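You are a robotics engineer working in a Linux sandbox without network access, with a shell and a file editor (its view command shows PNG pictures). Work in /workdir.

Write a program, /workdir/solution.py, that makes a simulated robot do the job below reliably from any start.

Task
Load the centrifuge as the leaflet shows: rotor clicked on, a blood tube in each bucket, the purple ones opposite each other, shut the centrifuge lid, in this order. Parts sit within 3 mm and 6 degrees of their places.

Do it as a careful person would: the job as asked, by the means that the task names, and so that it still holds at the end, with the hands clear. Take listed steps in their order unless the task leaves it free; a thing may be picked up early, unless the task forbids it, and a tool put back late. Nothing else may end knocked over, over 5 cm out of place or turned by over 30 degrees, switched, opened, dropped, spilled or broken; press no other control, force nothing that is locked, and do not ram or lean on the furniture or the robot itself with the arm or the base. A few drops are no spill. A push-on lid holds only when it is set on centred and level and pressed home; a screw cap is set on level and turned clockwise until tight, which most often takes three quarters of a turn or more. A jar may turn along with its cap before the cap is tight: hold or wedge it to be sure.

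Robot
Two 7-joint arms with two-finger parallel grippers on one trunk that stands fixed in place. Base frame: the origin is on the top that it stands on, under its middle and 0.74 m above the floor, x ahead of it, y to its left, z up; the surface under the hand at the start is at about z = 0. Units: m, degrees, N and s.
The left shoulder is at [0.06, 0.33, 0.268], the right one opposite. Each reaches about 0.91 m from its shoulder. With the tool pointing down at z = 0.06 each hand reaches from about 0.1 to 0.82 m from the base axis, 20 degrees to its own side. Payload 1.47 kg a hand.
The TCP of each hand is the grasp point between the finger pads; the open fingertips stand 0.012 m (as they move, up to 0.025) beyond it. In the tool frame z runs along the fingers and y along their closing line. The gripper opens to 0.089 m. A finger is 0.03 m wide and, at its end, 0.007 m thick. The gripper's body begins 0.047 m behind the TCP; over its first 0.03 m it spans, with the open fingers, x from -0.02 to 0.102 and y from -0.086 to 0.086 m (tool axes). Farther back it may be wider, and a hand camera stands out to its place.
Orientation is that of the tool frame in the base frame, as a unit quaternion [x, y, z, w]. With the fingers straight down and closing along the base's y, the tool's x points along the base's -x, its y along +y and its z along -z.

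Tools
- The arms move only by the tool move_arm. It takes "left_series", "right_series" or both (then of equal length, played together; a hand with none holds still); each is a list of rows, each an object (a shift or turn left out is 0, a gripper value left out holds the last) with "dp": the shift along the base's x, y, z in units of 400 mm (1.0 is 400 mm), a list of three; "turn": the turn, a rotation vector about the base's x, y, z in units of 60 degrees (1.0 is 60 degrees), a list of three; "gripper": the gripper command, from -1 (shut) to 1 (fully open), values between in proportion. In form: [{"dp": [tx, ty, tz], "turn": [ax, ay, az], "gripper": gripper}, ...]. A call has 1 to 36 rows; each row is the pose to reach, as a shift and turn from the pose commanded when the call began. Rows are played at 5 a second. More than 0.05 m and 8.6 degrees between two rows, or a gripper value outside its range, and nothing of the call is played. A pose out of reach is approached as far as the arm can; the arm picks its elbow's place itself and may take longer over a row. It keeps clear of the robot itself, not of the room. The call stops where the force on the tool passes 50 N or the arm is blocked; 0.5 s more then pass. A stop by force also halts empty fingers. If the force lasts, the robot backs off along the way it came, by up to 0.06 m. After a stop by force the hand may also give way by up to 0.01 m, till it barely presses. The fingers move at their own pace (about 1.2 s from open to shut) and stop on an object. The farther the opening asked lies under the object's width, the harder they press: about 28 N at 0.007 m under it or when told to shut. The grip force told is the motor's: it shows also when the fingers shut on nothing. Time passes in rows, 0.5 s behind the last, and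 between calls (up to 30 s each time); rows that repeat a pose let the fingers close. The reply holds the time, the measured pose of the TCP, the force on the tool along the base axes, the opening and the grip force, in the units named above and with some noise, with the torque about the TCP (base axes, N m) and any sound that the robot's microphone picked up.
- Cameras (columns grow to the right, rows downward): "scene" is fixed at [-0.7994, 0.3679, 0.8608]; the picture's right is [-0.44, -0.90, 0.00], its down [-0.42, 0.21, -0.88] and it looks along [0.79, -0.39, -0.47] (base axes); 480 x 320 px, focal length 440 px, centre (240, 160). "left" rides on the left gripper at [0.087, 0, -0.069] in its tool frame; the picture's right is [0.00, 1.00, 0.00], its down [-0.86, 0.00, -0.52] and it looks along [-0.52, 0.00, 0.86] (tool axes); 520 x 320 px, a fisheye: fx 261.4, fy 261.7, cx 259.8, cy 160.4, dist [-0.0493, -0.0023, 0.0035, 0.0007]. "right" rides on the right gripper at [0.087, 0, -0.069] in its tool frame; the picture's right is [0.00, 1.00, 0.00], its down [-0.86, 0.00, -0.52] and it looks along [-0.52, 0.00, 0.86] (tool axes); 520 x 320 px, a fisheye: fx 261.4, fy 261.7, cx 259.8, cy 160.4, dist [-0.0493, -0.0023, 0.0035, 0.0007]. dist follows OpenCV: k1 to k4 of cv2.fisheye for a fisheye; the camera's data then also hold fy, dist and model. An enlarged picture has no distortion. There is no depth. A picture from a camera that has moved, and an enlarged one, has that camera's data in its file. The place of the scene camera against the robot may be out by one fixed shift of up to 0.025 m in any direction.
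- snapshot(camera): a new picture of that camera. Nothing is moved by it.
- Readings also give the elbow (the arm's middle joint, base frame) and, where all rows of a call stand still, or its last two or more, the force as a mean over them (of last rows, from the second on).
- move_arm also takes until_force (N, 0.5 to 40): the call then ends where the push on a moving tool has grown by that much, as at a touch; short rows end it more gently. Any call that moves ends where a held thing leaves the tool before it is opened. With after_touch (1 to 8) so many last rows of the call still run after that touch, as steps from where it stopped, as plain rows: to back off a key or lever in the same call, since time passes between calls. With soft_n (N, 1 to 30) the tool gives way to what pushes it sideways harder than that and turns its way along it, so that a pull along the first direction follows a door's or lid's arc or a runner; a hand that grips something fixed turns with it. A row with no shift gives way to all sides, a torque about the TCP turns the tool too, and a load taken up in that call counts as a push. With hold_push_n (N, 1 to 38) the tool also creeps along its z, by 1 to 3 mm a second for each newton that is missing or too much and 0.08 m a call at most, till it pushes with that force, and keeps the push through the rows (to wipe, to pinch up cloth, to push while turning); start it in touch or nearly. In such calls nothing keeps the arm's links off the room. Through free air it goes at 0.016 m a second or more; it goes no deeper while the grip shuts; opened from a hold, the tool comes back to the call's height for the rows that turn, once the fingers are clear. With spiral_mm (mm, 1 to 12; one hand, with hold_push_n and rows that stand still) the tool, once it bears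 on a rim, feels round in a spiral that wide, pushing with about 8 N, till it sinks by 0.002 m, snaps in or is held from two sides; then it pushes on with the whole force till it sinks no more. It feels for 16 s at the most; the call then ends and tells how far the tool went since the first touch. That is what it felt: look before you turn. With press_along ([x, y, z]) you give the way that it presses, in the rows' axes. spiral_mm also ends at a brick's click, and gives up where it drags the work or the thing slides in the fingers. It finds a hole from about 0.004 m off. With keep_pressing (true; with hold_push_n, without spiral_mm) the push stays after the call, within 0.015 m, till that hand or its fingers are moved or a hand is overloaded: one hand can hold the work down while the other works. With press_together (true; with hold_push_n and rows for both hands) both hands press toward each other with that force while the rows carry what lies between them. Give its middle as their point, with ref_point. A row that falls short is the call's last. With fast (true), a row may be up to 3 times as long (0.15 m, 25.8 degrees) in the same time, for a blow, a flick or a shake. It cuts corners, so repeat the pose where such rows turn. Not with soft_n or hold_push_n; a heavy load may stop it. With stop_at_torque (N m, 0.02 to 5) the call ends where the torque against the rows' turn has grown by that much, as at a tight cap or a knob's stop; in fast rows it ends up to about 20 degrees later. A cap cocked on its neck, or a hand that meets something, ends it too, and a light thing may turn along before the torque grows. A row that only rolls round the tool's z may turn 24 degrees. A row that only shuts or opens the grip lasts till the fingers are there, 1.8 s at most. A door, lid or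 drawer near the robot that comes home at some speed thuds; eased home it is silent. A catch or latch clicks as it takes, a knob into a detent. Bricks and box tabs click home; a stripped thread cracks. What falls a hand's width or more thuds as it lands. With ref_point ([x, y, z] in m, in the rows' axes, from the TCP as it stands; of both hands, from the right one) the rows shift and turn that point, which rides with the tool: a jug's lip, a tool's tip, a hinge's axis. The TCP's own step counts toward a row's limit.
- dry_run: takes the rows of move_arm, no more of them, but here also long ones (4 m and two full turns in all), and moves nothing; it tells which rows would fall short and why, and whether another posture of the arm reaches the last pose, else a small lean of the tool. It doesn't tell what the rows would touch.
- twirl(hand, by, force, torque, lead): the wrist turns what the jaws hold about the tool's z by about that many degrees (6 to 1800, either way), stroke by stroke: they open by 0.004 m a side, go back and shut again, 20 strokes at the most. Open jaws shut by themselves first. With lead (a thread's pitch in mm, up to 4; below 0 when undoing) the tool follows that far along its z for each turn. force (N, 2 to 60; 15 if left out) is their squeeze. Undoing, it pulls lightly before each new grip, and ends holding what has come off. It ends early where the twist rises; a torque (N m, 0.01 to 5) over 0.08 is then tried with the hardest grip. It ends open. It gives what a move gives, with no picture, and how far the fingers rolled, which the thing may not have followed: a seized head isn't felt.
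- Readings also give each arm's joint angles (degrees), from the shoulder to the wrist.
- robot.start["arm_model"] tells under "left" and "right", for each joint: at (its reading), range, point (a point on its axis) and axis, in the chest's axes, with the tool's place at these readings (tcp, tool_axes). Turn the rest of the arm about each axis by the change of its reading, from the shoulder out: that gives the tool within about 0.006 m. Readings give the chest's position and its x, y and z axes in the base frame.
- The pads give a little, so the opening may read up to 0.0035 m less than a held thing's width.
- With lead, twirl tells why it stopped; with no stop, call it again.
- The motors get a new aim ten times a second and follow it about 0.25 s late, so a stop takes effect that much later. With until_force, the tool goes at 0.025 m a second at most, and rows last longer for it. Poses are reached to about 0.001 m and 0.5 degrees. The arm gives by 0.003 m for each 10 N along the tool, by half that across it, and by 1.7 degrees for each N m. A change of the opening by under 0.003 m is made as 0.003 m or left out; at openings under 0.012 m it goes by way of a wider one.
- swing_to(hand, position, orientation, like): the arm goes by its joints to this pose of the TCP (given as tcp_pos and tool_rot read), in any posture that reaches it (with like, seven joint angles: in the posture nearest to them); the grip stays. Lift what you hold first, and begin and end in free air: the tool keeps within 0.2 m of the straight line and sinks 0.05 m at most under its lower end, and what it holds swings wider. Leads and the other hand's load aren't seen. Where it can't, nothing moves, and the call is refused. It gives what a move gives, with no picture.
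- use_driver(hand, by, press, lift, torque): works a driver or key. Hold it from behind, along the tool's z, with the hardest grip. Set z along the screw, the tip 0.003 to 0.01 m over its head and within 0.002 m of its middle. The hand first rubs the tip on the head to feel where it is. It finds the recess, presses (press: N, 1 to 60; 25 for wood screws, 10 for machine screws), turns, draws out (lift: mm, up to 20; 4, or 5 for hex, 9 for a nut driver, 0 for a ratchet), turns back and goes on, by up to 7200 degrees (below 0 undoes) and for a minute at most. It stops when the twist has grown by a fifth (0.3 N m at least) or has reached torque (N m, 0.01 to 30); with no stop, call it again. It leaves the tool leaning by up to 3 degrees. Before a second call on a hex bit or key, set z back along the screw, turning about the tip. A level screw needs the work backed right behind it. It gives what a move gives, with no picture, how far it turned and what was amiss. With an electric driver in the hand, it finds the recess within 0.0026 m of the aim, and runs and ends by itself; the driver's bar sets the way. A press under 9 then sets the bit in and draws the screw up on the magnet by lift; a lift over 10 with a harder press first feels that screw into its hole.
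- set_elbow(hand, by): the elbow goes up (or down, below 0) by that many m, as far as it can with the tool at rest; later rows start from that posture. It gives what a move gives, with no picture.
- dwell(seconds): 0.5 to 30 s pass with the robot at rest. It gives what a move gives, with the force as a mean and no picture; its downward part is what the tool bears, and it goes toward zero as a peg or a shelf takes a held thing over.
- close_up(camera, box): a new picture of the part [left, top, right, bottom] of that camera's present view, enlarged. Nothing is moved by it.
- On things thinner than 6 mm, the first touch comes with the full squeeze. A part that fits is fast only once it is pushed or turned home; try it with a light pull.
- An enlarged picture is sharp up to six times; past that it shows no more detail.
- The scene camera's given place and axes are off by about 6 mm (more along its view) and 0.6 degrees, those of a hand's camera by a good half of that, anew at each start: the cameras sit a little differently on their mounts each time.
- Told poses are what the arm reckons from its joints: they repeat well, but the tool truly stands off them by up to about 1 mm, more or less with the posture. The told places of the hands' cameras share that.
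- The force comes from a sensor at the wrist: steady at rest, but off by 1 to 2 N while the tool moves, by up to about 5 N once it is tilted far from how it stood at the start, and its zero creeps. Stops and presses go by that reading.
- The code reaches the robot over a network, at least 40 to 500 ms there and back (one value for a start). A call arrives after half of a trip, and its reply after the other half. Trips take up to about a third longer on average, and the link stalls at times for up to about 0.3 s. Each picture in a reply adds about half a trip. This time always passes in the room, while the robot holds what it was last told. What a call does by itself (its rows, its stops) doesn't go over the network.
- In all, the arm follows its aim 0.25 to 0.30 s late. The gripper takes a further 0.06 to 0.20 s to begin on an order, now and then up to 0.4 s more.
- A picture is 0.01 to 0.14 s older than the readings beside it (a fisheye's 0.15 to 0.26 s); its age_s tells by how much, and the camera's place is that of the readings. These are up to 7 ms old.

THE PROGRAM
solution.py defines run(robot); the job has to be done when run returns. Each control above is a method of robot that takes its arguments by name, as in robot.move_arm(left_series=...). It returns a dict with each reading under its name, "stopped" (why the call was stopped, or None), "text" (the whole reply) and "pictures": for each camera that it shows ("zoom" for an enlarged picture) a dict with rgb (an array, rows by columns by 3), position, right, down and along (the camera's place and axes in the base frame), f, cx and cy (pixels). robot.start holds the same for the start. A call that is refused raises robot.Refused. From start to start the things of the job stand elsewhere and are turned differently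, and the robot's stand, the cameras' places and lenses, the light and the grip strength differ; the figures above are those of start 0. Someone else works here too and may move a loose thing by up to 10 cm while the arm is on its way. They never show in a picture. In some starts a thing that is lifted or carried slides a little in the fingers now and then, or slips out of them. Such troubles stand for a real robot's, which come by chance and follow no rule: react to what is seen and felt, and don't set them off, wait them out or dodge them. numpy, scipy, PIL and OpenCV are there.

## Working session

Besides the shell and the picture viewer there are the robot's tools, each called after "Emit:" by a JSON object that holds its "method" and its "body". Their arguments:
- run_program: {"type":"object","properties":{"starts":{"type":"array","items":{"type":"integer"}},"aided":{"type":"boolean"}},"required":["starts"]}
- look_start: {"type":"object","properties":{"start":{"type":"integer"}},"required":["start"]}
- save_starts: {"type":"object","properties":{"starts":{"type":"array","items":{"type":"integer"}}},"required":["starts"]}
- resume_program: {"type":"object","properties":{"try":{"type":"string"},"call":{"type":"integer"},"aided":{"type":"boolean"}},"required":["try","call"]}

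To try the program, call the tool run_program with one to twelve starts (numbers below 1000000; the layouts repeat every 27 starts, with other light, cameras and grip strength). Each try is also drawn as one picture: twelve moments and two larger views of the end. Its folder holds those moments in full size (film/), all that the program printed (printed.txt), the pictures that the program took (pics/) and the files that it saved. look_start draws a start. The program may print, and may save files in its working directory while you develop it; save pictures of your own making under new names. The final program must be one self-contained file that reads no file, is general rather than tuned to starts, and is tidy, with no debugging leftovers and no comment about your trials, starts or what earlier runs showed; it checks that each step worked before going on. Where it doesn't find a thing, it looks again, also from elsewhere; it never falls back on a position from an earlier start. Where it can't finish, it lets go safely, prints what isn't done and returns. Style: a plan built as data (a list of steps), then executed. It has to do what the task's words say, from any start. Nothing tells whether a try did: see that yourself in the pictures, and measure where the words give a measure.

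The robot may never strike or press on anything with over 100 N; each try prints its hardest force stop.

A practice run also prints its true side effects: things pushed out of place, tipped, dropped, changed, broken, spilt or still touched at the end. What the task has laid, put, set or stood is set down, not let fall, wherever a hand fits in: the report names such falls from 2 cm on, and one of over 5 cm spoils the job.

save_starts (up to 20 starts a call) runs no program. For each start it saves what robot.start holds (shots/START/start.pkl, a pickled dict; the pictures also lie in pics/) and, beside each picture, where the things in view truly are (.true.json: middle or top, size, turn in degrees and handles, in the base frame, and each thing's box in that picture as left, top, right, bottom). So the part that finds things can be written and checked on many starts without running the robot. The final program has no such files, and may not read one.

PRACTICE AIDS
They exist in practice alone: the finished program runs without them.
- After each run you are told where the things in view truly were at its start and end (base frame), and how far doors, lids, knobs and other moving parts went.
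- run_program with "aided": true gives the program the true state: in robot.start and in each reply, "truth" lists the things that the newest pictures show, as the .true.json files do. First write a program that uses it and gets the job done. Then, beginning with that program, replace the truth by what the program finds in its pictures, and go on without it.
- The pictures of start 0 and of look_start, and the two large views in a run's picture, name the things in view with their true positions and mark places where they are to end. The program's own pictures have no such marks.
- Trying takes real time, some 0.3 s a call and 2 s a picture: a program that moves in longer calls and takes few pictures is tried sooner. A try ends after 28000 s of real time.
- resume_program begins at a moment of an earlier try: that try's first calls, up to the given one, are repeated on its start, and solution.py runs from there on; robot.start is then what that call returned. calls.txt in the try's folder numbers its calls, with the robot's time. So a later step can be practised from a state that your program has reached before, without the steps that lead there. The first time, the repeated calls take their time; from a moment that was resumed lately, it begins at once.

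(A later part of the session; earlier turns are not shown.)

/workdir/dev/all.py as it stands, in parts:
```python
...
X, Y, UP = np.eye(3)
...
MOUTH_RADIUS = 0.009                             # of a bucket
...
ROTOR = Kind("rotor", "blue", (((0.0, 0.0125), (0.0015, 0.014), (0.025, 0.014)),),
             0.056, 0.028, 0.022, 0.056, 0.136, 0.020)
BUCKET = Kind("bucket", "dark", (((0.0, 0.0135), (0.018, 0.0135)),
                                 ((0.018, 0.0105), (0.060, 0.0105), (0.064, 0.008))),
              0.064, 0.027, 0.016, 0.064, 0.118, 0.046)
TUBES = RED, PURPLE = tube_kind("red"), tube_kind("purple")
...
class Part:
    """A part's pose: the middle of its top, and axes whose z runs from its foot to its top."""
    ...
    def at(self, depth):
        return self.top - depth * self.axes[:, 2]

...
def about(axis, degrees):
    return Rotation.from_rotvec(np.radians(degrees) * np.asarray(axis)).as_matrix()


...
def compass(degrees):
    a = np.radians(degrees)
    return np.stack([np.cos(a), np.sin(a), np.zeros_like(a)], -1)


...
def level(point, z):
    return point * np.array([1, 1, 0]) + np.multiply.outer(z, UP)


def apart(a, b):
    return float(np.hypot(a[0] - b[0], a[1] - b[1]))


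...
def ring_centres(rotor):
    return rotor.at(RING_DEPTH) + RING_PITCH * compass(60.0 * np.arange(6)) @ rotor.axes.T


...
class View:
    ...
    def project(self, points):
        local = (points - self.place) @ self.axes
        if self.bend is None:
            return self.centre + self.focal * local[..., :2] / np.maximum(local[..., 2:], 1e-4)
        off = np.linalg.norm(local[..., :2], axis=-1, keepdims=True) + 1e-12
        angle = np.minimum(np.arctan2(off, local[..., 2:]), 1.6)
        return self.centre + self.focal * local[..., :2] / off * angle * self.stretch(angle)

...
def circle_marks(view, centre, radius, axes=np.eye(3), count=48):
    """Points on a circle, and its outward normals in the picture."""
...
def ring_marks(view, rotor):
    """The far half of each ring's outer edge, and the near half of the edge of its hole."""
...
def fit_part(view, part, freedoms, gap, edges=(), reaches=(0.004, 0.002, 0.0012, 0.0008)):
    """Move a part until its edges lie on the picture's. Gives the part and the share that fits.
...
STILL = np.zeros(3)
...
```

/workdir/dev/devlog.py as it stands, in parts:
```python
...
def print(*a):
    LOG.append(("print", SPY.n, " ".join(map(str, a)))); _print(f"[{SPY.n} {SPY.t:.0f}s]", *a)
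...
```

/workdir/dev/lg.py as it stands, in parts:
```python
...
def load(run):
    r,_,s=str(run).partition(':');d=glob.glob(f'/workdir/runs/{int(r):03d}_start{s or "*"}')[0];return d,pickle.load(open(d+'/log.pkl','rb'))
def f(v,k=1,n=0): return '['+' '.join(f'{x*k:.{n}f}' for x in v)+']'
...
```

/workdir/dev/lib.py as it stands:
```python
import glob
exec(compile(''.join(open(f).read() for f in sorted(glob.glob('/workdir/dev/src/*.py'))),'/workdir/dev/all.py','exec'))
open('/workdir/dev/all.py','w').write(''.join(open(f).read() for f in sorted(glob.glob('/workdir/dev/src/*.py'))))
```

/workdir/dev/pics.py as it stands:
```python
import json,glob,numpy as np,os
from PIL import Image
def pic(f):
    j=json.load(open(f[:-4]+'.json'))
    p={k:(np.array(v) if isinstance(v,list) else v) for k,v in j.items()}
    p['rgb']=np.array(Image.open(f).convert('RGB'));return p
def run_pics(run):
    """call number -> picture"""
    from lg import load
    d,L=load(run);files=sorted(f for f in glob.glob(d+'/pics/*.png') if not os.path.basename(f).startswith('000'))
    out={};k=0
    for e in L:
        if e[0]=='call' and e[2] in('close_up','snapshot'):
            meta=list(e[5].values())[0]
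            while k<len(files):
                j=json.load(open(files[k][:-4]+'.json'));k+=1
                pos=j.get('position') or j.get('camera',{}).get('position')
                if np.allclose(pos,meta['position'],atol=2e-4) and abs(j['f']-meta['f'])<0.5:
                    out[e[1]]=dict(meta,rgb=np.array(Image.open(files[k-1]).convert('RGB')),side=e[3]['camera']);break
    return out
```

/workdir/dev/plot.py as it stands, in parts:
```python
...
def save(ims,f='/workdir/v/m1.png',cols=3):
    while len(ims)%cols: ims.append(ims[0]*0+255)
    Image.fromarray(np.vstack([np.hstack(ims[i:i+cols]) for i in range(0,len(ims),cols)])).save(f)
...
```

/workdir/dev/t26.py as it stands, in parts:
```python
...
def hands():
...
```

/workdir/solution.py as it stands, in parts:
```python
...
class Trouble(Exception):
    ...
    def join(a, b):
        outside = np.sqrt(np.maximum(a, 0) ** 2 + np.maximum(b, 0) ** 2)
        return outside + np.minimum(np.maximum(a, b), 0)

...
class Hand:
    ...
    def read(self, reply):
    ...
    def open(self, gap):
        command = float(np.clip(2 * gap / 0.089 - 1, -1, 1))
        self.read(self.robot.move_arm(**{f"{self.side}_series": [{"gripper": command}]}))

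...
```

```bash
cd /workdir/dev; cat > t27.py <<'E'
from t26 import *
import lib
def hull_hides(view,pts3,points):
    hull=cv2.convexHull(view.project(pts3).astype(np.float32))
    return np.array([cv2.pointPolygonTest(hull,tuple(map(float,p)),False)>0 for p in view.project(points)])
def body_points(p,grow=0.001):
    ring=compass(np.arange(0,360,30.))@p.axes.T
    return np.vstack([p.at(d)+(p.kind.width/2+grow)*ring for d in(0,p.kind.length)])
def seat_shift(o,held):
    v=o['view'];rot=Part(ROTOR,level(o['spindle'],ROTOR.seat_z),about(UP,o['rotor_deg']))
    filled=[sum(apart(p.top,c)<0.01 for p in o['seated'] if p.kind is not ROTOR) for c in ring_centres(rot)]
    covers=[body_points(held)]+[body_points(p) for p in o['seated'] if p.kind in TUBES]+[np.vstack([rot.at(d)+0.015*compass(np.arange(0,360,30.)) for d in (0,0.03)])]
    def free(P,N,cs):
        k=np.ones(len(P),bool)
        for c in cs: k&=~hull_hides(v,c,P)
        return P[k],N[k]
    def rings(view,r):
        P,N=ring_marks(view,r);C=ring_centres(r);k=np.array(filled)[cdist(P,C).argmin(1)]==0
        return free(P[k],N[k],covers+[body_points(p) for p in o['seated'] if p.kind is BUCKET])
    def mouths(view,r):
        M=[circle_marks(view,level(c,BUCKET.seat_z),MOUTH_RADIUS,count=24) for c,n in zip(ring_centres(r),filled) if n==1]
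        return free(np.vstack([m[0] for m in M]),np.vstack([m[1] for m in M]),covers)
    E=[(rings,'light')]*(0 in filled)+[(mouths,'dark')]*(1 in filled)
    try: s,share=fit_part(v,rot,[(X,STILL,0.003),(Y,STILL,0.003)],o['gap'],E,reaches=(0.003,0.002,0.0012,0.0008))
    except ValueError: return 0*UP,0
    return s.top-rot.top,share
if __name__=='__main__':
    R=[]
    for o in hands():
        g=o['guess'];v=o['view']
        if g.kind is ROTOR or o['true'].get('tilt',0)>3: continue
        M=np.array([o['x'],o['y']])*1000;y=v.tool_turn[:,1]
        a,sa=fit_part(v,g,[(o['x'],STILL,0.003),(y,STILL,0.0003)],o['gap'])
        b,sb=fit_part(v,g,[(o['x'],STILL,0.003),(y,STILL,0.0003),(UP,STILL,0.0005),(STILL,y,2),(STILL,o['x'],1)],o['gap'])
        sh,ss=seat_shift(o,g)
        true=M@(np.array(o['true']['centre'])-o['true_seat']);mid=lambda p:p.at(p.kind.length/2)
        R.append(np.r_[g.kind is BUCKET,sa,sb,ss,true-M@(mid(g)-o['seat']),true-M@(mid(a)-o['seat']),true-M@(mid(g)-o['seat']-sh),true-M@(mid(a)-o['seat']-sh),true-M@(mid(b)-o['seat']-sh),o['stop_z'],o['n']])
    R=np.array(R);np.save('/tmp/R.npy',R)
    np.set_printoptions(precision=2,suppress=True,linewidth=200,sign=' ')
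    for k in(1,0):
        r=R[R[:,0]==k];print('shares',np.percentile(r[:,1:4],[0,5,25,50],axis=0).T.ravel())
        print('mean',r[:,4:14].mean(0));print('std ',r[:,4:14].std(0));print('max ',np.abs(r[:,4:14]).max(0))
    print(R[(R[:,0]==1)&(R[:,14]>0.14)][:,1:])
E
python3 t27.py
```

```text
shares [ 0.41  0.48  0.62  0.68  0.48  0.68  0.75  0.84  0.    0.12  0.24  0.3 ]
mean [ 0.01  0.15 -0.27  0.14  0.13  0.11 -0.15  0.09  2.53  0.12]
std  [ 1.01  0.78  1.01  0.85  1.43  0.72  1.5   0.75  1.35  0.72]
max  [ 2.29  1.87  4.02  2.23  4.57  2.12  4.84  1.94  7.63  1.89]
shares [ 0.36  0.56  0.76  0.85  0.4   0.58  0.96  1.    0.    0.15  0.28  0.46]
mean [ 0.35  0.13 -0.23  0.16  0.53  0.07 -0.05  0.09  2.4   0.17]
std  [ 0.81  0.77  1.32  0.83  0.9   0.71  1.42  0.79  2.58  0.86]
max  [ 2.3   1.76  5.72  1.99  3.09  1.78  5.87  2.13  7.29  2.49]
[[  0.68   0.77   0.31  -1.82   0.58  -1.3    0.81  -2.45   0.73  -1.93   0.95   1.48   0.61   0.17 136.  ]
 [  0.64   0.76   0.82  -1.34  -0.28  -0.84  -1.61  -0.36  -0.41   0.15  -1.74   3.39  -0.99   0.17 156.  ]
 [  0.8    0.91   0.44   1.53   0.09   0.9   -0.17   1.78  -0.44   1.15  -0.7    2.19  -0.63   0.17 189.  ]
 [  0.61   0.96   0.19  -0.42  -0.39  -2.03  -0.38   0.19   0.24  -1.41   0.25   2.18   0.32   0.17  92.  ]
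 [  0.77   0.91   0.25  -2.16  -1.23  -1.38  -0.83  -2.87  -0.07  -2.08   0.33   1.12   0.2    0.17 116.  ]
 [  0.77   0.89   0.51   1.14  -0.45   0.09  -0.57   3.14  -0.89   2.1   -1.01   4.67  -1.03   0.17  67.  ]
 [  0.66   0.73   0.25  -0.21   0.39  -0.95  -0.2   -0.95  -0.01  -1.7   -0.59   1.21  -0.35   0.17 108.  ]
 [  0.63   0.93   0.15  -0.15   0.4   -0.5    0.31  -1.45  -0.58  -1.8   -0.67  -0.68  -0.67   0.16 156.  ]
 [  0.64   0.7    0.41  -0.08  -0.75   2.61  -0.95   2.15   0.79   4.84   0.59   2.83   0.4    0.17  63.  ]
 [  0.51   0.75   0.27   0.54  -0.83  -3.47  -1.39   0.64  -1.34  -3.37  -1.89   2.54  -1.42   0.17 146.  ]
 [  0.71   0.86   0.24  -0.29   0.47  -0.13   1.43   0.02   0.11   0.18   1.07   2.78   0.66   0.17 105.  ]
 [  0.64   0.82   0.26   0.89  -0.31   0.58   0.13  -0.08  -0.59  -0.38  -0.15   2.49   0.03   0.15 127.  ]
 [  0.71   0.74   0.31   0.04  -0.27   0.28  -0.36  -1.14  -0.93  -0.89  -1.02   2.08  -0.77   0.17 147.  ]
 [  0.61   0.84   0.6    1.84   0.61   0.59  -0.41   1.96   0.36   0.71  -0.66   4.83  -0.21   0.17 171.  ]
 [  0.7    0.87   0.55   1.64  -0.03   1.09   0.67   2.16   0.04   1.61   0.73   5.1    0.35   0.17 192.  ]
 [  0.72   0.88   0.23   0.61   1.71   1.01   1.72   0.65   0.85   1.05   0.86   3.24   0.9    0.17 100.  ]
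 [  0.87   0.87   0.11   0.4    1.87   0.75   2.23   0.61   0.     0.96   0.36   1.42   0.4    0.17 121.  ]
 [  0.72   0.89   0.64  -1.79  -0.76  -1.82  -0.8   -1.26   0.54  -1.29   0.5    2.36   0.64   0.16 159.  ]
 [  0.57   0.72   0.32   0.32  -0.49  -0.04  -0.11   1.67  -0.44   1.31  -0.06   2.85   0.45   0.14 210.  ]
 [  0.76   0.85   0.77  -0.49   0.83  -0.44   0.71  -0.84  -0.27  -0.8   -0.4    1.33  -0.48   0.17  62.  ]
 [  0.66   0.88   0.23  -1.82   0.63  -1.36   0.79  -1.19   0.12  -0.73   0.28   2.27   0.12   0.17  83.  ]
 [  0.68   0.84   0.28  -0.4    0.64   0.28  -0.16  -1.07   0.76  -0.39  -0.04   2.48   0.39   0.17 150.  ]
 [  0.75   0.98   0.41  -0.47   1.4    0.62   0.15  -0.61   1.55   0.48   0.31   4.27   0.68   0.16 207.  ]
 [  0.59   0.79   0.38  -0.59  -1.29  -1.85  -0.73   0.15  -1.14  -1.11  -0.58   2.91   0.48   0.17 255.  ]
 [  0.79   0.89   0.48   0.03   0.35  -0.16   0.21   0.56  -0.04   0.37  -0.18   3.89  -0.23   0.16  71.  ]
 [  0.78   0.96   0.22  -0.7   -0.57  -0.61  -0.41   0.53  -0.46   0.62  -0.29   3.71  -0.34   0.17  90.  ]
 [  0.65   0.87   0.72  -0.35   0.12  -0.33   0.13  -0.79   0.33  -0.77   0.34   2.85   0.29   0.17 163.  ]
 [  0.51   0.69   0.27  -1.64  -0.54  -1.76  -0.24  -2.09   0.18  -2.22   0.48   1.21   0.43   0.15 138.  ]
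 [  0.79   0.86   0.77  -0.69   0.71   0.14   0.46   0.4    0.47   1.23   0.22   4.02   0.11   0.17 181.  ]
 [  0.46   0.57   0.55  -0.29   0.61  -4.02  -0.11   2.42   0.32  -1.3   -0.4    0.59   0.22   0.14  69.  ]
 [  0.86   0.83   0.38   1.32   0.15   0.77   0.49   1.1    0.94   0.55   1.28   0.39   1.26   0.16 139.  ]
 [  0.8    0.91   0.26   1.08   0.89   0.7   -0.17   0.53   1.43   0.16   0.36   3.14   0.66   0.17 110.  ]
 [  0.66   0.75   0.52  -1.21  -1.13  -0.64  -1.74  -1.22  -0.28  -0.65  -0.9    2.66  -0.71   0.17 132.  ]
 [  0.7    0.87   0.24  -0.8    0.47  -0.77   0.09  -0.73  -0.03  -0.71  -0.41   2.19  -0.29   0.17  93.  ]
 [  0.66   0.74   0.68  -0.8   -0.56  -1.26  -0.12  -0.96  -0.2   -1.41   0.24   0.79  -0.02   0.17 125.  ]
 [  0.59   0.79   0.28   0.9   -0.81   0.68  -1.47   0.21  -0.63  -0.01  -1.28   4.76  -0.62   0.17 186.  ]
 [  0.74   0.68   0.74  -0.25   1.31  -0.1    1.46  -0.79   1.03  -0.64   1.18  -0.32   1.03   0.17 218.  ]
 [  0.65   0.87   0.23  -0.76   0.2   -1.03   0.16  -0.72   0.28  -0.99   0.23   1.8    0.5    0.17  65.  ]
 [  0.67   0.9    0.24   1.12   0.96  -0.63   0.54   1.48   0.02  -0.27  -0.4    2.53   0.06   0.17  98.  ]
 [  0.78   0.96   0.18   0.26   1.81   0.12   1.72   0.4    1.54   0.26   1.46   3.52   1.46   0.17 125.  ]
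 [  0.54   0.74   0.64  -1.13   0.04  -0.74   0.01  -1.04   0.07  -0.65   0.05   2.97   0.49   0.17 146.  ]
 [  0.62   0.79   0.73   0.28   0.75  -0.36   0.8    1.12  -0.19   0.48  -0.15   3.36   0.44   0.17 167.  ]
 [  0.68   0.84   0.72  -1.85   1.52  -0.78   1.42  -1.88   1.21  -0.82   1.11   2.74   1.61   0.17 198.  ]
 [  0.84   0.94   0.23  -0.71   1.71   0.37   2.01  -1.65  -0.2   -0.57   0.1    2.49   0.04   0.17  94.  ]
 [  0.76   0.91   0.27   1.12   1.06   1.     0.89  -0.12  -0.37  -0.23  -0.53   2.61  -0.66   0.17 129.  ]
 [  0.58   0.78   0.3    1.22  -0.23   1.28  -0.05  -0.41  -2.12  -0.34  -1.94   2.34  -1.89   0.17 176.  ]
 [  0.66   0.8    0.59   1.12  -0.68  -0.41  -0.93  -0.25   0.38  -1.78   0.13   1.21   0.38   0.17 237.  ]]
```

```bash
cd /workdir; sed -n 80,90p runs/020_start131/calls.txt | cut -c1-160; cat > dev/p2.py <<'E'
import numpy as np
from scipy.spatial.transform import Rotation as R
def run(robot):
    H='right';st={'r':robot.start}
    pos=lambda:np.array(st['r'][H+'_tcp_pos']);rot=lambda:R.from_quat(st['r'][H+'_tool_rot'])
    home,R0=pos(),rot();x,y,_=R0.as_matrix().T
    def go(p,step=0.02,turn=False,**k):
        d=p-pos();n=int(np.linalg.norm(d)/step)+1;tw=(R0*rot().inv()).as_rotvec(degrees=True)/60*turn
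        st['r']=robot.move_arm(**{H+'_series':[{'dp':(d*i/n/0.4).tolist(),'turn':(tw*i/n).tolist()} for i in range(1,n+1)]},**k);return st['r']
    def grip(g): st['r']=robot.move_arm(**{H+'_series':[{'gripper':g}]})
    def truth():
        T=[t for t in robot.close_up(camera=H,box=[160,60,360,260])['truth'] if t['name']=='bucket'];t=min(T,key=lambda t:np.linalg.norm(np.array(t['centre'])-pos()))
        return f"c{np.round(np.array(t['centre'])*1000)} tilt{t.get('tilt',0)}"
    base=home.copy()
    for dx,dy,opt in [(0,0,dict(soft_n=2)),(0,0,dict(soft_n=1)),(2,0,dict(soft_n=2)),(-2,0,dict(soft_n=2)),(0,2.5,dict(soft_n=2)),(3,0,dict(soft_n=2)),(-3,0,dict(soft_n=2)),(2,0,dict(soft_n=1)),(2,0,{}),(-2,0,{})]:
        p=base+(dx*x+dy*y)/1000;p[2]=0.18;go(p,turn=True);p0=pos()
        r=go(np.r_[p0[:2],0.122],step=0.003,until_force=12,**opt);d=(pos()-p0)*1000
        print(dx,dy,opt,f"z{pos()[2]*1000:.1f} dx{d@x:.1f} dy{d@y:.1f} turn{np.round((R0.inv()*rot()).as_rotvec(degrees=True),1)} F{r[H+'_ft_force']} t{r['t']:.0f}",str(r['stopped'])[:40],truth())
        if pos()[2]<0.135:
            grip(-0.2);go(np.r_[pos()[:2],0.127],turn=True);grip(-1);base=pos();print('   regrip',np.round((base-home)@np.array([x,y]).T*1000,1),truth())
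        go(np.r_[pos()[:2],0.18])
E
cp dev/p2.py solution.py
```

```text
80 120.3 s swing_to
81 121.8 s swing_to
82 122.7 s swing_to
83 122.8 s close_up
84 123.7 s move_arm
85 128.0 s move_arm
86 129.2 s move_arm
87 130.7 s move_arm
88 131.6 s move_arm
89 132.6 s move_arm
90 133.8 s move_arm
```

Emit:
{"method": "resume_program", "body": {"try": "020_start131", "call": 84, "aided": true}}

```text
start 131: the program ran to its end; ended at 222 s after 72 calls; force stops 0; side effects: cf rotor is still touched; picture: runs/021_start131/film.png
truly, at the start (base frame, m): bucket middle [0.152, 0.11, 0.032], turned -20.0 degrees; bucket middle [0.149, -0.273, 0.032], turned 38.0 degrees; bucket middle [0.375, 0.149, 0.032], turned 150.0 degrees; bucket middle [0.465, 0.104, 0.032], turned -97.0 degrees; bucket middle [0.03, -0.233, 0.032], turned -77.0 degrees; bucket middle [0.161, -0.003, 0.032], turned -35.0 degrees; blood tube middle [0.285, 0.026, 0.048], turned -105.0 degrees; blood tube middle [0.216, 0.027, 0.048], turned -80.0 degrees; blood tube middle [0.286, -0.044, 0.048], turned -55.0 degrees; blood tube middle [0.32, -0.01, 0.048], turned -30.0 degrees; blood tube middle [0.251, -0.008, 0.048], turned -5.0 degrees; blood tube middle [0.25, 0.061, 0.048], turned 20.0 degrees; rotor middle [0.471, -0.408, 0.028], turned 131.0 degrees; centrifuge lid middle [0.493, -0.073, 0.246], turned to 100.0 degrees (shut 0.0, open 100.0)
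truly, at the end (base frame, m): bucket middle [0.439, -0.161, 0.144], turned -97.0 degrees; bucket middle [0.149, -0.273, 0.032], turned 38.0 degrees; bucket middle [0.375, 0.149, 0.032], turned 150.0 degrees; bucket middle [0.465, 0.104, 0.032], turned -97.0 degrees; bucket middle [0.03, -0.233, 0.032], turned -77.0 degrees; bucket middle [0.43, -0.202, 0.119], turned -52.0 degrees; blood tube middle [0.285, 0.026, 0.048], turned -105.0 degrees; blood tube middle [0.216, 0.027, 0.048], turned -80.0 degrees; blood tube middle [0.286, -0.044, 0.048], turned -55.0 degrees; blood tube middle [0.32, -0.01, 0.048], turned -30.0 degrees; blood tube middle [0.251, -0.008, 0.048], turned -5.0 degrees; blood tube middle [0.25, 0.061, 0.048], turned 20.0 degrees; rotor middle [0.389, -0.172, 0.135], turned -176.0 degrees; centrifuge lid middle [0.493, -0.073, 0.246], turned to 100.0 degrees (shut 0.0, open 100.0); centrifuge middle [0.378, -0.187, 0.067], turned -45.0 degrees; tube rack middle [0.268, 0.009, 0.023], turned -45.0 degrees
truly, parts that move: centrifuge lid turns from 0 (shut) to 100 (open) degrees: 100 at the start, 100 to 100 on the way, 100 at the end
0 0 {'soft_n': 2} z126.8 dx1.0 dy0.4 turn[-0.  -0.3 -0.1] F[-2.0, -1.6, 10.0] t130 None c[ 432. -167.   87.] tilt1
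   regrip [1.5 1.4] c[ 432. -167.   86.] tilt0
0 0 {'soft_n': 1} z159.4 dx-6.9 dy-3.7 turn[ 0.8 -0.4 -0.3] F[2.4, -0.4, -0.8] t138 stopped in row 11 (right hand): the forc c[ 445. -159.  124.] tilt32
2 0 {'soft_n': 2} z146.9 dx-3.3 dy0.7 turn[-0.8  0.9 -0. ] F[0.2, 0.6, -0.1] t144 stopped in row 16 (right hand): the forc c[ 431. -166.  107.] tilt3
-2 0 {'soft_n': 2} z126.4 dx0.3 dy-0.1 turn[-0.9  0.7 -0. ] F[-3.8, -1.1, 7.8] t150 None c[ 432. -165.   87.] tilt2
   regrip [-0.6  1.8] c[ 432. -166.   87.] tilt0
0 2.5 {'soft_n': 2} z122.8 dx-0.8 dy-2.0 turn[-0.   0.4 -0.3] F[1.7, -1.4, -0.8] t162 None c[ 432. -166.   90.] tilt5
   regrip [-1.   3.1] c[ 431. -165.   87.] tilt0
3 0 {'soft_n': 2} z126.8 dx-1.9 dy-0.2 turn[ 0.2 -0.2 -0.4] F[-0.7, -0.7, 9.1] t172 None c[ 431. -166.   86.] tilt1
   regrip [1.5 3. ] c[ 430. -165.   87.] tilt0
-3 0 {'soft_n': 2} z121.4 dx0.5 dy-0.1 turn[-0.3  0.5 -0.1] F[-2.8, -2.9, 0.2] t184 None c[ 430. -165.   88.] tilt6
   regrip [-1.7  2.6] c[ 431. -166.   87.] tilt0
2 0 {'soft_n': 1} z126.8 dx-1.4 dy-1.3 turn[ 0.  -0.4  0.3] F[0.3, -0.3, 8.4] t195 None c[ 432. -167.   86.] tilt1
   regrip [0.1 2.1] c[ 432. -166.   87.] tilt0
2 0 {} z122.6 dx-0.2 dy-0.1 turn[-0.2 -0.1 -0. ] F[1.7, 3.0, -0.7] t206 None c[ 431. -167.   90.] tilt1
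   regrip [1.4 1.4] c[ 432. -167.   87.] tilt0
-2 0 {} z128.1 dx0.2 dy-0.1 turn[-0.3  0.1 -0. ] F[-2.3, -1.2, 4.4] t217 stopped in row 20 (right hand): the forc c[ 432. -166.   87.] tilt3
   regrip [-1.1  1.5] c[ 432. -166.   87.] tilt0
```

```bash
cd /workdir/dev; python3 lg.py 20:116 174 235 -b | cut -c1-100 | grep -v "waiting" | awk '{printf "%s | ", $0} NR%2==0{print ""}' | sed 's/STOP stopped in row//g; s/move_//g' | cut -c1-220; python3 lg.py 20:116 359 385 | cut -c1-130 | grep -v waiting; python3 fv.py 20:116 176 365 370
```

```text
   fit bucket 2 [353.2 -147.4 225.9] d [-0.1 -0.4 0.0] tilt 0.0 share 0.68 | 178 271s r  [352.0 -146.3 169.4] F[-0.2 -0.5 0.2] g26.0 29r [0 0 -113]until_force=4 STOP stoppe | 
179 272s r  [352.4 -146.1 169.5] F[-0.2 -0.4 0.4] g26.0 13r [0 0 -48]until_force=7 STOP stopped | 180 274s r  [352.0 -146.4 168.4] F[-0.4 -0.8 0.0] g26.0 13r [0 0 -48]until_force=10 STOP stoppe | 
183 277s r  [350.1 -145.7 169.4] F[2.2 -1.6 0.5] g26.0 14r [0 0 -55]until_force=4 STOP stopped  | 184 278s r  [350.0 -145.7 168.0] F[1.8 -2.0 -0.8] g26.0 13r [0 0 -48]until_force=7 STOP stopped | 
185 280s r  [350.2 -145.4 160.1] F[1.2 -2.8 1.0] g26.0 12r [0 0 -47]until_force=10 STOP stopped | 188 283s r  [355.4 -146.5 173.6] F[-0.1 -0.1 1.0] g26.0 14r [0 0 -55]until_force=4 STOP stopped | 
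189 284s r  [355.7 -146.3 173.6] F[0.4 -0.4 1.0] g26.0 14r [0 0 -53]until_force=7 STOP stopped  | 190 286s r  [355.9 -145.9 173.6] F[0.2 -0.1 0.8] g26.0 14r [0 0 -53]until_force=10 STOP stopped | 
193 289s r  [351.4 -150.0 172.2] F[0.0 0.5 0.3] g26.0 15r [0 0 -58]until_force=4 STOP stopped i | 194 290s r  [351.4 -150.4 172.5] F[0.0 0.9 0.9] g26.0 13r [0 0 -51]until_force=7 STOP stopped i | 
195 292s r  [350.7 -149.3 170.7] F[0.5 1.0 0.3] g26.0 13r [0 0 -51]until_force=10 STOP stopped  | 198 295s r  [354.6 -143.8 173.7] F[0.4 -0.2 1.0] g26.0 14r [0 0 -55]until_force=4 STOP stopped  | 
199 296s r  [354.7 -143.7 173.7] F[0.7 0.0 0.6] g26.0 14r [0 0 -53]until_force=7 STOP stopped i | 200 298s r  [354.5 -143.9 173.6] F[0.1 -0.4 0.8] g26.0 14r [0 0 -53]until_force=10 STOP stopped | 
203 301s r  [344.7 -143.7 173.5] F[0.3 -0.1 0.4] g26.0 15r [0 0 -58]until_force=4 STOP stopped  | 204 302s r  [344.9 -143.6 173.5] F[0.5 0.1 0.4] g26.0 14r [0 0 -52]until_force=7 STOP stopped i | 
205 303s r  [344.9 -143.9 173.4] F[0.7 0.3 0.7] g26.0 14r [0 0 -52]until_force=10 STOP stopped  | 208 307s r  [360.4 -148.3 173.7] F[0.6 -0.2 0.7] g26.0 15r [0 0 -57]until_force=4 STOP stopped  | 
209 308s r  [360.1 -148.5 173.7] F[0.6 0.0 0.9] g26.0 14r [0 0 -53]until_force=7 STOP stopped i | 210 309s r  [360.3 -148.4 173.7] F[0.7 0.1 0.7] g26.0 14r [0 0 -53]until_force=10 STOP stopped  | 
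  ## hang a bucket in ring 4: the bucket did not go into its place |   > set_down | 
   fit bucket 2 [147.5 143.3 179.5] d [-0.3 0.1 0.2] tilt 0.0 share 0.75 | 217 323s r  [146.7 143.6 71.5] F[0.6 0.1 0.7] g26.0 31r [0 0 -120]until_force=4 STOP stopped in | 
   fit bucket 2 [351.0 -148.1 118.0] d [-1.5 -1.5 0.0] tilt 0.0 share 0.27 |    chosen bucket [82 106] right 2.9 lean 0 | 
   fit bucket 2 [75.9 103.4 64.0] d [0.1 0.8 0.0] tilt 0.0 share 0.80 |    fit bucket 2 [75.9 103.4 64.0] d [3.2 -3.1 0.0] tilt 0.0 share 0.80 | 
   fit bucket 2 [70.8 107.7 64.0] d [1.3 -2.7 0.0] tilt 0.0 share 0.26 |    fit bucket 2 [75.9 103.4 64.0] d [-3.1 4.6 0.0] tilt 0.0 share 0.80 | 
359 close_up left
   fit red tube 2 [340.5 -190.5 245.0] d [-0.0 0.1 -0.6] tilt 0.0 share 1.00
360 548s l move_ [339.3 -191.5 252.3] F[0.2 0.0 -0.5] g16.0 1r [0 -0 -0] 
361 554s l move_ [339.7 -192.1 156.2] F[0.3 -0.4 0.4] g16.0 26r [0 0 -100]until_force=4 STOP stopped in row 26  
362 555s l move_ [339.7 -192.1 156.2] F[0.2 -0.2 0.1] g16.0 1r  
363 556s l move_ [339.7 -192.1 156.1] F[0.2 -0.2 -0.4] g26.8 1r  
364 557s l move_ [339.4 -191.7 214.8] F[0.0 -0.3 -0.6] g26.8 3r [0 0 59] 
365 close_up left
   fit red tube 3 [336.7 -193.4 155.1] d [-3.1 -1.9 6.1] tilt 0.0 share 0.84
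  ## put a red tube in bucket 5: the red tube is not seen in its seat
366 559s r move_ [-230.9 -163.5 671.6] F[0.8 -0.9 -0.9] g50.0 1r  
367 562s l swing [79.4 161.2 540.4] F[0.0 -0.1 -0.4] g26.8 q[82 -39 1 94 0 124 -88] dq1 
368 564s l swing [-225.7 297.3 703.0] F[0.4 -0.4 -0.6] g26.8 q[106 -28 41 53 1 116 -87] dq2 
369 566s r swing [28.6 -163.0 430.1] F[0.3 -0.3 -0.4] g50.0 q[99 -53 0 123 0 110 -22] dq1 
370 568s r swing [340.0 -193.4 254.6] F[0.2 -0.4 -0.6] g50.0 q[26 -32 0 142 0 70 -19] dq0 
371 close_up right
   fit red tube 3 [339.8 -192.9 151.5] d [0.3 -0.1 2.5] tilt 0.0 share 0.98
   chosen red tube [260 -23] right 0.2 lean 0
372 570s r move_ [339.6 -193.0 254.6] F[0.3 -0.3 -0.5] g34.0 1r  
373 572s r swing [260.0 -22.8 196.1] F[0.0 -0.2 -0.6] g34.0 q[55 -18 2 140 0 57 -19] dq2 
374 573s r swing [260.3 -22.9 146.2] F[0.1 -0.5 -0.5] g34.0 q[55 -13 2 145 1 48 -19] dq2 
375 snapshot right
376 close_up right
   fit red tube 2 [259.8 -22.6 89.0] d [1.7 -2.3 0.0] tilt 0.0 share 0.98
   fit red tube 2 [259.8 -22.6 89.0] d [0.2 -7.0 0.0] tilt 0.0 share 0.98
   fit red tube 2 [261.5 -12.7 89.0] d [0.4 -1.9 0.0] tilt 0.0 share 0.16
   fit red tube 2 [259.8 -22.6 89.0] d [3.2 2.5 0.0] tilt 0.0 share 0.98
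377 dry_run None
378 575s r move_ [260.2 -23.0 146.0] F[0.3 -0.4 -0.4] g34.0 1r [-1 1 -0] 
379 578s r move_ [259.3 -22.7 96.2] F[0.3 -0.3 -0.4] g34.0 12r [0 0 -50]until_force=6 
380 579s r move_ [259.3 -22.7 96.3] F[0.3 -0.1 -0.3] g15.6 1r  
381 581s r move_ [259.8 -23.1 236.8] F[0.1 -0.4 -0.6] g15.6 7r [0 0 140] 
382 583s r swing [327.1 -137.8 330.0] F[0.5 -0.2 -0.7] g15.6 q[36 -29 0 128 0 82 -27] dq0 
383 584s r swing [373.1 -227.4 251.4] F[0.6 -0.3 -0.5] g15.6 q[18 -28 0 140 0 69 -26] dq0 
384 close_up right
   fit red tube 2 [374.0 -227.7 243.6] d [0.0 -0.1 -1.2] tilt 0.0 share 1.00
385 585s r move_ [373.1 -227.0 251.9] F[0.3 -0.3 -0.4] g15.6 1r [-0 0 -0] 
```

View /workdir/v/m1.png

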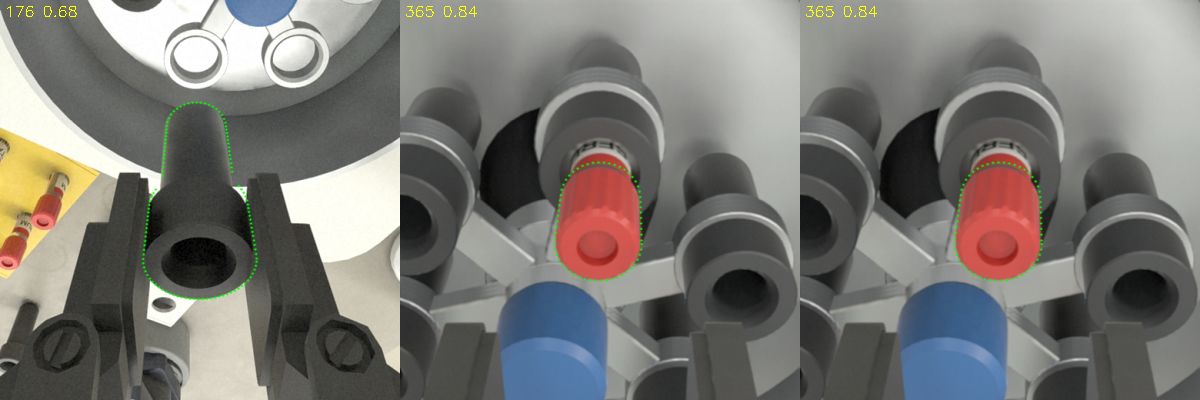

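```bash
cd /workdir; python3 - <<'E'
s=open('dev/p2.py').read()
a=s.index("    base=home.copy()")
s=s[:a]+'''    base=home+np.array([-0.0003,0.0008,0])
    def insert(policy):
        log=[];k=0
        for _ in range(10):
            z0=pos()[2];f,soft=policy[k]
            go(np.r_[pos()[:2],0.163 if soft and z0>0.166 else 0.123],step=0.004,until_force=f,**({'soft_n':soft} if soft else {}));log.append(f"{pos()[2]*1000:.0f}")
            if pos()[2]<0.131: break
            k=k+1 if z0-pos()[2]<0.002 or (z0>0.175 and pos()[2]>0.166) else max(k-1,0)
            if k==len(policy): break
        return log
    P={'stiff':[(5,0),(8,0),(11,0),(14,0)],'s3':[(8,3),(12,3),(12,3)],'s2':[(8,2),(12,2),(12,2)]}
    for dx,dy in [(0,0),(2,0),(-2,0),(0,2),(0,-2),(2,2),(-2,-2),(3,0),(-3,0),(0,3),(0,-3)]:
      out=[]
      for name,pol in P.items():
        p=base+(dx*x+dy*y)/1000;p[2]=0.18;go(p,turn=True);p0=pos()
        log=insert(pol);d=(pos()-p0)*1000
        out.append(f"{name} {'>'.join(log)} d{d@x:.1f},{d@y:.1f} {truth()[-12:]}")
        if pos()[2]>0.14:
            go(np.r_[pos()[:2],0.18],step=0.004,until_force=6);go(np.r_[base[:2],0.18],turn=True);insert(P['stiff'])
            if pos()[2]>0.14: print(dx,dy,out,'stuck');return
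        grip(-0.2);go(np.r_[base[:2],0.127],turn=True);grip(-1)
        go(np.r_[pos()[:2],0.18],step=0.004,until_force=8)
        if pos()[2]<0.175: print(dx,dy,out,'lift stuck');return
      print(dx,dy,' | '.join(out))
'''
open('dev/p3.py','w').write(s)
E
cp dev/p3.py solution.py
```

```text
(no output)
```

Emit:
{"method": "resume_program", "body": {"try": "020_start131", "call": 84, "aided": true}}

```text
start 131: the program ran to its end; ended at 326 s after 132 calls; force stops 0; side effects: cf rotor is still touched; picture: runs/022_start131/film.png
truly, at the start (base frame, m): bucket middle [0.152, 0.11, 0.032], turned -20.0 degrees; bucket middle [0.149, -0.273, 0.032], turned 38.0 degrees; bucket middle [0.375, 0.149, 0.032], turned 150.0 degrees; bucket middle [0.465, 0.104, 0.032], turned -97.0 degrees; bucket middle [0.03, -0.233, 0.032], turned -77.0 degrees; bucket middle [0.161, -0.003, 0.032], turned -35.0 degrees; blood tube middle [0.285, 0.026, 0.048], turned -105.0 degrees; blood tube middle [0.216, 0.027, 0.048], turned -80.0 degrees; blood tube middle [0.286, -0.044, 0.048], turned -55.0 degrees; blood tube middle [0.32, -0.01, 0.048], turned -30.0 degrees; blood tube middle [0.251, -0.008, 0.048], turned -5.0 degrees; blood tube middle [0.25, 0.061, 0.048], turned 20.0 degrees; rotor middle [0.471, -0.408, 0.028], turned 131.0 degrees; centrifuge lid middle [0.493, -0.073, 0.246], turned to 100.0 degrees (shut 0.0, open 100.0)
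truly, at the end (base frame, m): bucket middle [0.431, -0.167, 0.086], turned -66.0 degrees; bucket middle [0.149, -0.273, 0.032], turned 38.0 degrees; bucket middle [0.375, 0.149, 0.032], turned 150.0 degrees; bucket middle [0.465, 0.104, 0.032], turned -97.0 degrees; bucket middle [0.03, -0.233, 0.032], turned -77.0 degrees; bucket middle [0.42, -0.213, 0.086], turned -52.0 degrees; blood tube middle [0.285, 0.026, 0.048], turned -105.0 degrees; blood tube middle [0.216, 0.027, 0.048], turned -80.0 degrees; blood tube middle [0.286, -0.044, 0.048], turned -55.0 degrees; blood tube middle [0.32, -0.01, 0.048], turned -30.0 degrees; blood tube middle [0.251, -0.008, 0.048], turned -5.0 degrees; blood tube middle [0.25, 0.061, 0.048], turned 20.0 degrees; rotor middle [0.385, -0.18, 0.108], turned -164.0 degrees; centrifuge lid middle [0.493, -0.073, 0.246], turned to 100.0 degrees (shut 0.0, open 100.0); centrifuge middle [0.378, -0.187, 0.067], turned -45.0 degrees; tube rack middle [0.268, 0.009, 0.023], turned -45.0 degrees
truly, parts that move: centrifuge lid turns from 0 (shut) to 100 (open) degrees: 100 at the start, 100 to 100 on the way, 100 at the end
0 0 stiff 171>127 d0.8,-0.3   87.] tilt2 | s3 163>127 d-0.2,-0.3   86.] tilt0 | s2 163>127 d-0.5,-0.8   86.] tilt0
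2 0 stiff 127 d-2.0,0.2   86.] tilt1 | s3 163>128 d-2.1,-0.1   86.] tilt1 | s2 163>128 d-1.8,0.6   86.] tilt0
-2 0 stiff 171>128 d1.0,0.5   87.] tilt2 | s3 163>162>128 d1.6,0.2   87.] tilt4 | s2 162>161>127 d1.2,0.4   87.] tilt3
0 2 stiff 171>128 d0.4,-0.9   86.] tilt0 | s3 163>128 d-0.1,-0.8   86.] tilt1 | s2 163>162>128 d0.3,-0.8   87.] tilt2
0 -2 stiff 171>170>170>127 d-0.7,2.1   86.] tilt1 | s3 162>127 d-0.6,0.9   86.] tilt0 | s2 162>127 d0.4,1.1   86.] tilt0
2 2 ['stiff 167>127 d-1.4,-0.8   86.] tilt0'] lift stuck
```

```bash
cd /workdir/dev; python3 lg.py 20:115 165 265 -b | cut -c1-130 | grep -v "waiting" | head -40; python3 lg.py 20:115 0 270 | grep waiting | grep -o "bu\[2[0-2][0-9] -1[2-4][0-9]\][0-9.]*" | uniq -c | tr '\n' ' '; echo; python3 lg.py 20:118 222 240 | cut -c1-150 | grep -v waiting;  python3 lg.py 20:118 268 290 | cut -c1-150 | grep -v "waiting\|fit"
```

```text
   fit bucket 2 [338.1 -192.7 118.0] d [-0.2 0.3 0.0] tilt 0.0 share 0.77
   chosen bucket [209 -135] left 4.6 lean 0
   fit bucket 2 [215.2 -134.6 64.0] d [-0.1 2.6 0.0] tilt 0.0 share 0.39
   fit bucket 2 [215.1 -134.6 64.0] d [4.7 2.4 0.0] tilt 0.0 share 0.39
   fit bucket 2 [208.9 -134.3 64.0] d [3.5 2.5 0.0] tilt 0.0 share 0.41
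   fit bucket 2 [217.4 -134.9 64.0] d [-3.0 2.4 0.0] tilt 0.0 share 0.24
   chosen bucket [237 -110] left 6.9 lean -28
  > search
  > search
   chosen bucket [207 -135] left 3.6 lean 8
   fit bucket 2 [210.1 -135.2 64.0] d [-0.6 0.5 0.0] tilt 0.0 share 0.53
   fit bucket 2 [213.2 -138.3 64.0] d [-0.9 1.1 0.0] tilt 0.0 share 0.24
   fit bucket 2 [215.3 -142.8 64.0] d [-2.1 0.3 0.0] tilt 0.0 share 0.16
   fit bucket 2 [210.1 -135.2 64.0] d [2.7 -3.3 0.0] tilt 0.0 share 0.53
  > search
  > search
  > search
   chosen bucket [210 -135] right 4.9 lean -18
  > search
  > search
  > search
   chosen bucket [150 -44] right 2.9 lean 0
  > search
  > search
  > search
   chosen bucket [214 -136] right 5.7 lean 8
   fit bucket 2 [210.5 -134.6 64.0] d [-0.1 -2.1 0.0] tilt 0.0 share 0.51
   fit bucket 2 [210.5 -134.6 64.0] d [-3.7 1.4 0.0] tilt 0.0 share 0.51
   fit bucket 2 [214.6 -136.4 64.0] d [-3.1 3.2 0.0] tilt 0.0 share 0.22
   fit bucket 2 [208.7 -133.0 64.0] d [1.6 -4.1 0.0] tilt 0.0 share 0.31
  > search
  > search
  > search
   chosen bucket [211 -136] left 7.9 lean 20
   fit bucket 2 [210.2 -134.7 64.0] d [1.0 -0.4 0.0] tilt 0.0 share 0.84
   fit bucket 2 [210.2 -134.7 64.0] d [-3.9 -1.3 0.0] tilt 0.0 share 0.84
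   fit bucket 2 [214.3 -132.5 64.0] d [-4.8 0.1 0.0] tilt 0.0 share 0.28
   fit bucket 2 [210.2 -134.7 64.0] d [5.9 0.5 0.0] tilt 0.0 share 0.82
  > search
  > search
      2 bu[210 -134]0.8       5 bu[209 -135]0.9       2 bu[209 -135]0.6       1 bu[214 -137]0.6       1 bu[207 -135]0.6       2 bu[207 -135]0.8       3 bu[210 -135]0.8       1 bu[210 -135]0.5       1 bu[221 -141]0.6       2 bu[212 -135]0.7       5 bu[214 -136]0.9       2 bu[211 -136]0.8       1 bu[211 -136]1.0       1 bu[211 -135]1.3       5 bu[210 -135]1.0 
222 340s r swing [163.1 56.6 330.0] F[0.4 0.0 0.4] g52.8 q[85 -18 -1 120 -16 77 87] dq1 
223 snapshot right
  > search
224 343s r swing [-31.8 -185.0 430.0] F[0.2 0.2 0.5] g52.8 q[116 -53 2 123 2 110 136] dq6 
225 345s r swing [-148.1 -208.3 330.0] F[0.4 -0.4 0.6] g52.8 q[153 -37 5 132 -7 96 136] dq7 
226 snapshot right
   chosen bucket [67 -42] right 8.8 lean 0
227 346s r move_ [-148.1 -208.3 329.9] F[0.5 -0.3 0.7] g52.8 1r  
228 349s r swing [63.9 -158.8 329.9] F[0.3 0.3 0.2] g52.8 q[83 -62 3 144 3 98 144] dq6 
229 351s r swing [67.1 -41.3 135.1] F[0.4 0.0 0.5] g52.8 q[85 -29 4 160 2 49 147] dq4 
230 snapshot right
231 close_up right
   fit bucket 2 [68.6 -41.4 64.0] d [3.5 -0.3 0.0] tilt 0.0 share 0.52
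   fit bucket 2 [68.6 -41.4 64.0] d [0.8 3.9 0.0] tilt 0.0 share 0.52
   fit bucket 2 [72.5 -50.4 64.0] d [1.9 -0.9 0.0] tilt 0.0 share 0.22
   fit bucket 2 [66.0 -36.8 64.0] d [3.5 0.2 0.0] tilt 0.0 share 0.32
  > search
232 353s r swing [121.8 -96.6 330.0] F[0.3 0.4 0.1] g52.8 q[80 -38 4 132 -8 96 137] dq5 
233 snapshot right
  > search
234 356s l swing [265.2 -20.9 636.3] F[-0.5 0.1 0.1] g88.9 q[72 -2 -12 51 0 112 -85] dq3 
  ## hang a bucket in ring 6: the other arm is in the way
  > search
235 358s r swing [-63.0 -137.2 606.6] F[0.6 -0.2 0.4] g52.8 q[82 -40 21 84 3 114 134] dq6 
236 360s l swing [203.0 -199.8 269.3] F[-0.2 -0.3 -0.5] g88.9 q[71 12 -3 97 17 70 -87] dq3 
237 snapshot left
  > search
238 364s l swing [222.0 30.8 653.6] F[-0.2 -0.2 0.1] g88.9 q[63 -1 -2 41 0 126 -87] dq18 
239 366s r swing [125.7 -77.1 239.9] F[0.7 0.2 0.0] g52.8 q[71 -44 3 151 2 72 132] dq4 
240 369s r swing [153.5 61.0 287.9] F[0.6 -0.2 0.3] g52.8 q[75 -16 -2 124 7 71 25] dq3 
268 410s r swing [66.8 -43.3 134.9] F[0.2 0.1 0.0] g52.8 q[87 -30 2 161 1 49 -32] dq2 
269 snapshot right
270 close_up right
  > search
271 414s l swing [297.8 109.0 586.6] F[-0.1 -0.2 0.2] g88.9 q[21 -1 29 52 -11 133 -59] dq23 
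272 416s l swing [194.9 292.9 688.9] F[-0.2 0.3 0.3] g88.9 q[-17 -22 50 59 -52 146 -52] dq1 
273 418s l swing [251.0 329.5 728.7] F[0.0 -0.1 0.0] g88.9 q[-35 -29 17 52 -0 122 -87] dq1 
274 419s r swing [129.8 -50.4 240.5] F[0.3 -0.2 0.0] g52.8 q[74 -38 1 148 1 70 -33] dq1 
275 422s r swing [122.0 -96.9 330.4] F[0.7 0.1 0.2] g52.8 q[65 -37 -0 132 10 97 -140] dq1 
276 snapshot right
  > search
277 424s r swing [214.5 -145.5 329.9] F[0.6 0.1 0.7] g52.8 q[36 -49 -1 141 14 89 -90] dq1 
278 snapshot right
  > search
279 426s l swing [347.7 354.1 635.6] F[-0.2 0.4 0.1] g88.9 q[-71 -21 50 55 -3 127 -84] dq4 
280 431s r swing [14.9 118.8 233.0] F[0.8 0.0 -0.1] g52.8 q[92 -3 4 119 -2 64 -9] dq3 
281 432s r swing [6.6 163.2 248.9] F[0.4 -0.4 0.3] g52.8 q[92 1 6 113 -6 61 -8] dq7 
282 433s r swing [-35.8 212.9 269.1] F[0.3 0.0 -0.1] g52.8 q[93 4 8 110 -1 51 1] dq8 
283 snapshot right
   chosen bucket [187 124] right 2.3 lean 0
284 434s r move_ [-35.5 212.8 269.4] F[0.6 -0.2 0.3] g52.8 1r  
  ## roach(hand, way.postures) File "solution.py", line 1340, in approach self.make_way(hand, postures) File "solution.py", line 1832, in new r = old(
```

```bash
cd /workdir/dev; python3 lg.py 20:111 134 156 | cut -c1-130 | grep -v "waiting"; cat > t28.py <<'E'
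"""things that changed place on the bench between pictures"""
import sys
from lg import *
for run in sys.argv[1:]:
    d,L=load(run);last={};out=[]
    for e in L:
        if e[0]!='call' or e[2] not in('snapshot','close_up'): continue
        for t in e[4].get('truth',[]):
            if 'rack' in t['name']:
                c=np.array(t['centre']);k=t['name']
                if k in last and np.linalg.norm(last[k][1]-c)>0.004: out.append(f"{k} {last[k][0]}->{e[1]} {f(c-last[k][1],1000)}")
                last[k]=(e[1],c)
            elif t['centre'][2]<0.05 and t['name']!='centrifuge':
                c=np.array(t['centre']);S=last.setdefault('S',[])
                if not any(n==t['name'] and np.linalg.norm(c-p)<0.004 for n,p in S):
                    S.append((t['name'],c))
                    if sum(n==t['name'] for n,p in S)>(1 if t['name']=='rotor' else 6): out.append(f"new {t['name']} {e[1]} {f(c,1000)} tilt{t.get('tilt',0)}")
    print(run,'; '.join(out)[:500])
E
python3 t28.py 19:109 19:112 19:129 $(for s in 124 123 126 131 118 119 115 110 111 113 114 116; do echo 20:$s; done)
```

```text
134 230s r swing [104.6 -166.3 329.9] F[-0.1 0.3 0.3] g38.1 q[74 -62 0 144 0 98 -84] dq0 
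135 233s r swing [-105.1 -168.7 482.4] F[0.0 0.2 0.4] g38.1 q[99 -47 26 109 0 108 -84] dq0 
136 234s r swing [-243.1 -418.8 569.5] F[-1.2 -0.6 0.3] g38.1 q[124 -32 51 74 0 118 -85] dq1 
137 237s l swing [80.7 161.6 429.8] F[0.0 -0.2 0.0] g40.8 q[88 -53 -2 123 -2 110 88] dq5 
138 239s l swing [245.2 -72.8 364.6] F[0.9 -0.3 -0.5] g40.8 q[81 -20 2 125 -42 67 9] dq3 
139 242s l swing [166.0 -224.5 134.3] F[0.4 -0.5 -0.3] g40.8 q[79 13 4 126 -86 27 -66] dq4 
140 snapshot left
141 close_up left
   fit bucket 2 [197.8 -265.0 64.0] d [0.4 0.5 0.0] tilt 0.0 share 0.90
   fit bucket 2 [197.8 -265.0 64.0] d [3.8 -3.2 0.0] tilt 0.0 share 0.89
   fit bucket 2 [197.7 -265.0 64.0] d [7.1 -6.9 0.0] tilt 0.0 share 0.91
   fit bucket 2 [197.7 -265.0 64.0] d [-2.9 4.2 0.0] tilt 0.0 share 0.89
142 dry_run None
143 244s l move_ [164.8 -232.3 134.5] F[0.2 0.1 -0.5] g40.8 1r [-2 -9 -0] 
144 248s l move_ [186.6 -254.3 73.7] F[-1.1 0.9 -0.6] g40.8 16r [25 -25 -65]until_force=6 STOP stopped in row 16  
145 249s l move_ [186.3 -254.5 73.9] F[-0.7 0.5 -0.6] g40.8 1r  
146 251s l move_ [165.5 -232.7 135.3] F[0.4 0.0 -0.4] g40.8 4r [-22 22 61] 
147 snapshot left
  ## hang a bucket in ring 4: the fingers missed the bucket
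   chosen bucket [196 -264] left 6.1 lean 8
148 253s l move_ [165.4 -232.6 135.1] F[0.2 0.0 -0.5] g52.8 1r  
149 256s r swing [-158.3 -154.5 677.1] F[0.3 0.1 -0.5] g38.1 q[91 -33 29 69 1 108 -85] dq1 
150 258s l swing [252.7 -70.4 367.7] F[0.8 -0.5 -0.6] g52.8 q[81 -19 1 124 -42 68 -67] dq0 
151 260s l swing [88.9 161.8 430.2] F[0.3 -0.2 -0.1] g52.8 q[80 -53 0 123 -0 110 -67] dq0 
152 264s l swing [125.2 -44.6 429.8] F[0.2 -0.2 -0.2] g52.8 q[75 -16 4 100 1 96 69] dq5 
153 266s l swing [186.8 -262.6 135.5] F[0.2 -0.4 -0.4] g52.8 q[79 29 1 95 -10 54 71] dq1 
154 snapshot left
155 close_up left
   fit bucket 2 [197.3 -264.5 64.0] d [0.0 -0.0 0.0] tilt 0.0 share 0.74
   fit bucket 2 [197.3 -264.5 64.0] d [-4.8 1.3 0.0] tilt 0.0 share 0.74
   fit bucket 2 [203.8 -265.1 64.0] d [-3.1 2.1 0.0] tilt 0.0 share 0.27
   fit bucket 2 [197.3 -264.5 64.0] d [4.8 -1.4 0.0] tilt 0.0 share 0.74
156 dry_run None
19:109 
19:112 
19:129 
20:124 
20:123 
20:126 
20:131 new bucket 131 [489 -453 12] tilt87; new blood tube 486 [294 36 48] tilt0; new blood tube 486 [224 31 48] tilt0; new blood tube 486 [333 3 48] tilt0; new blood tube 486 [245 -32 34] tilt40; new blood tube 486 [254 68 48] tilt0; tube rack 471->486 [9 11 0]; new blood tube 498 [241 -31 34] tilt39
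20:118 
20:119 
20:115 
20:110 
20:111 
20:113 
20:114 
20:116 
```

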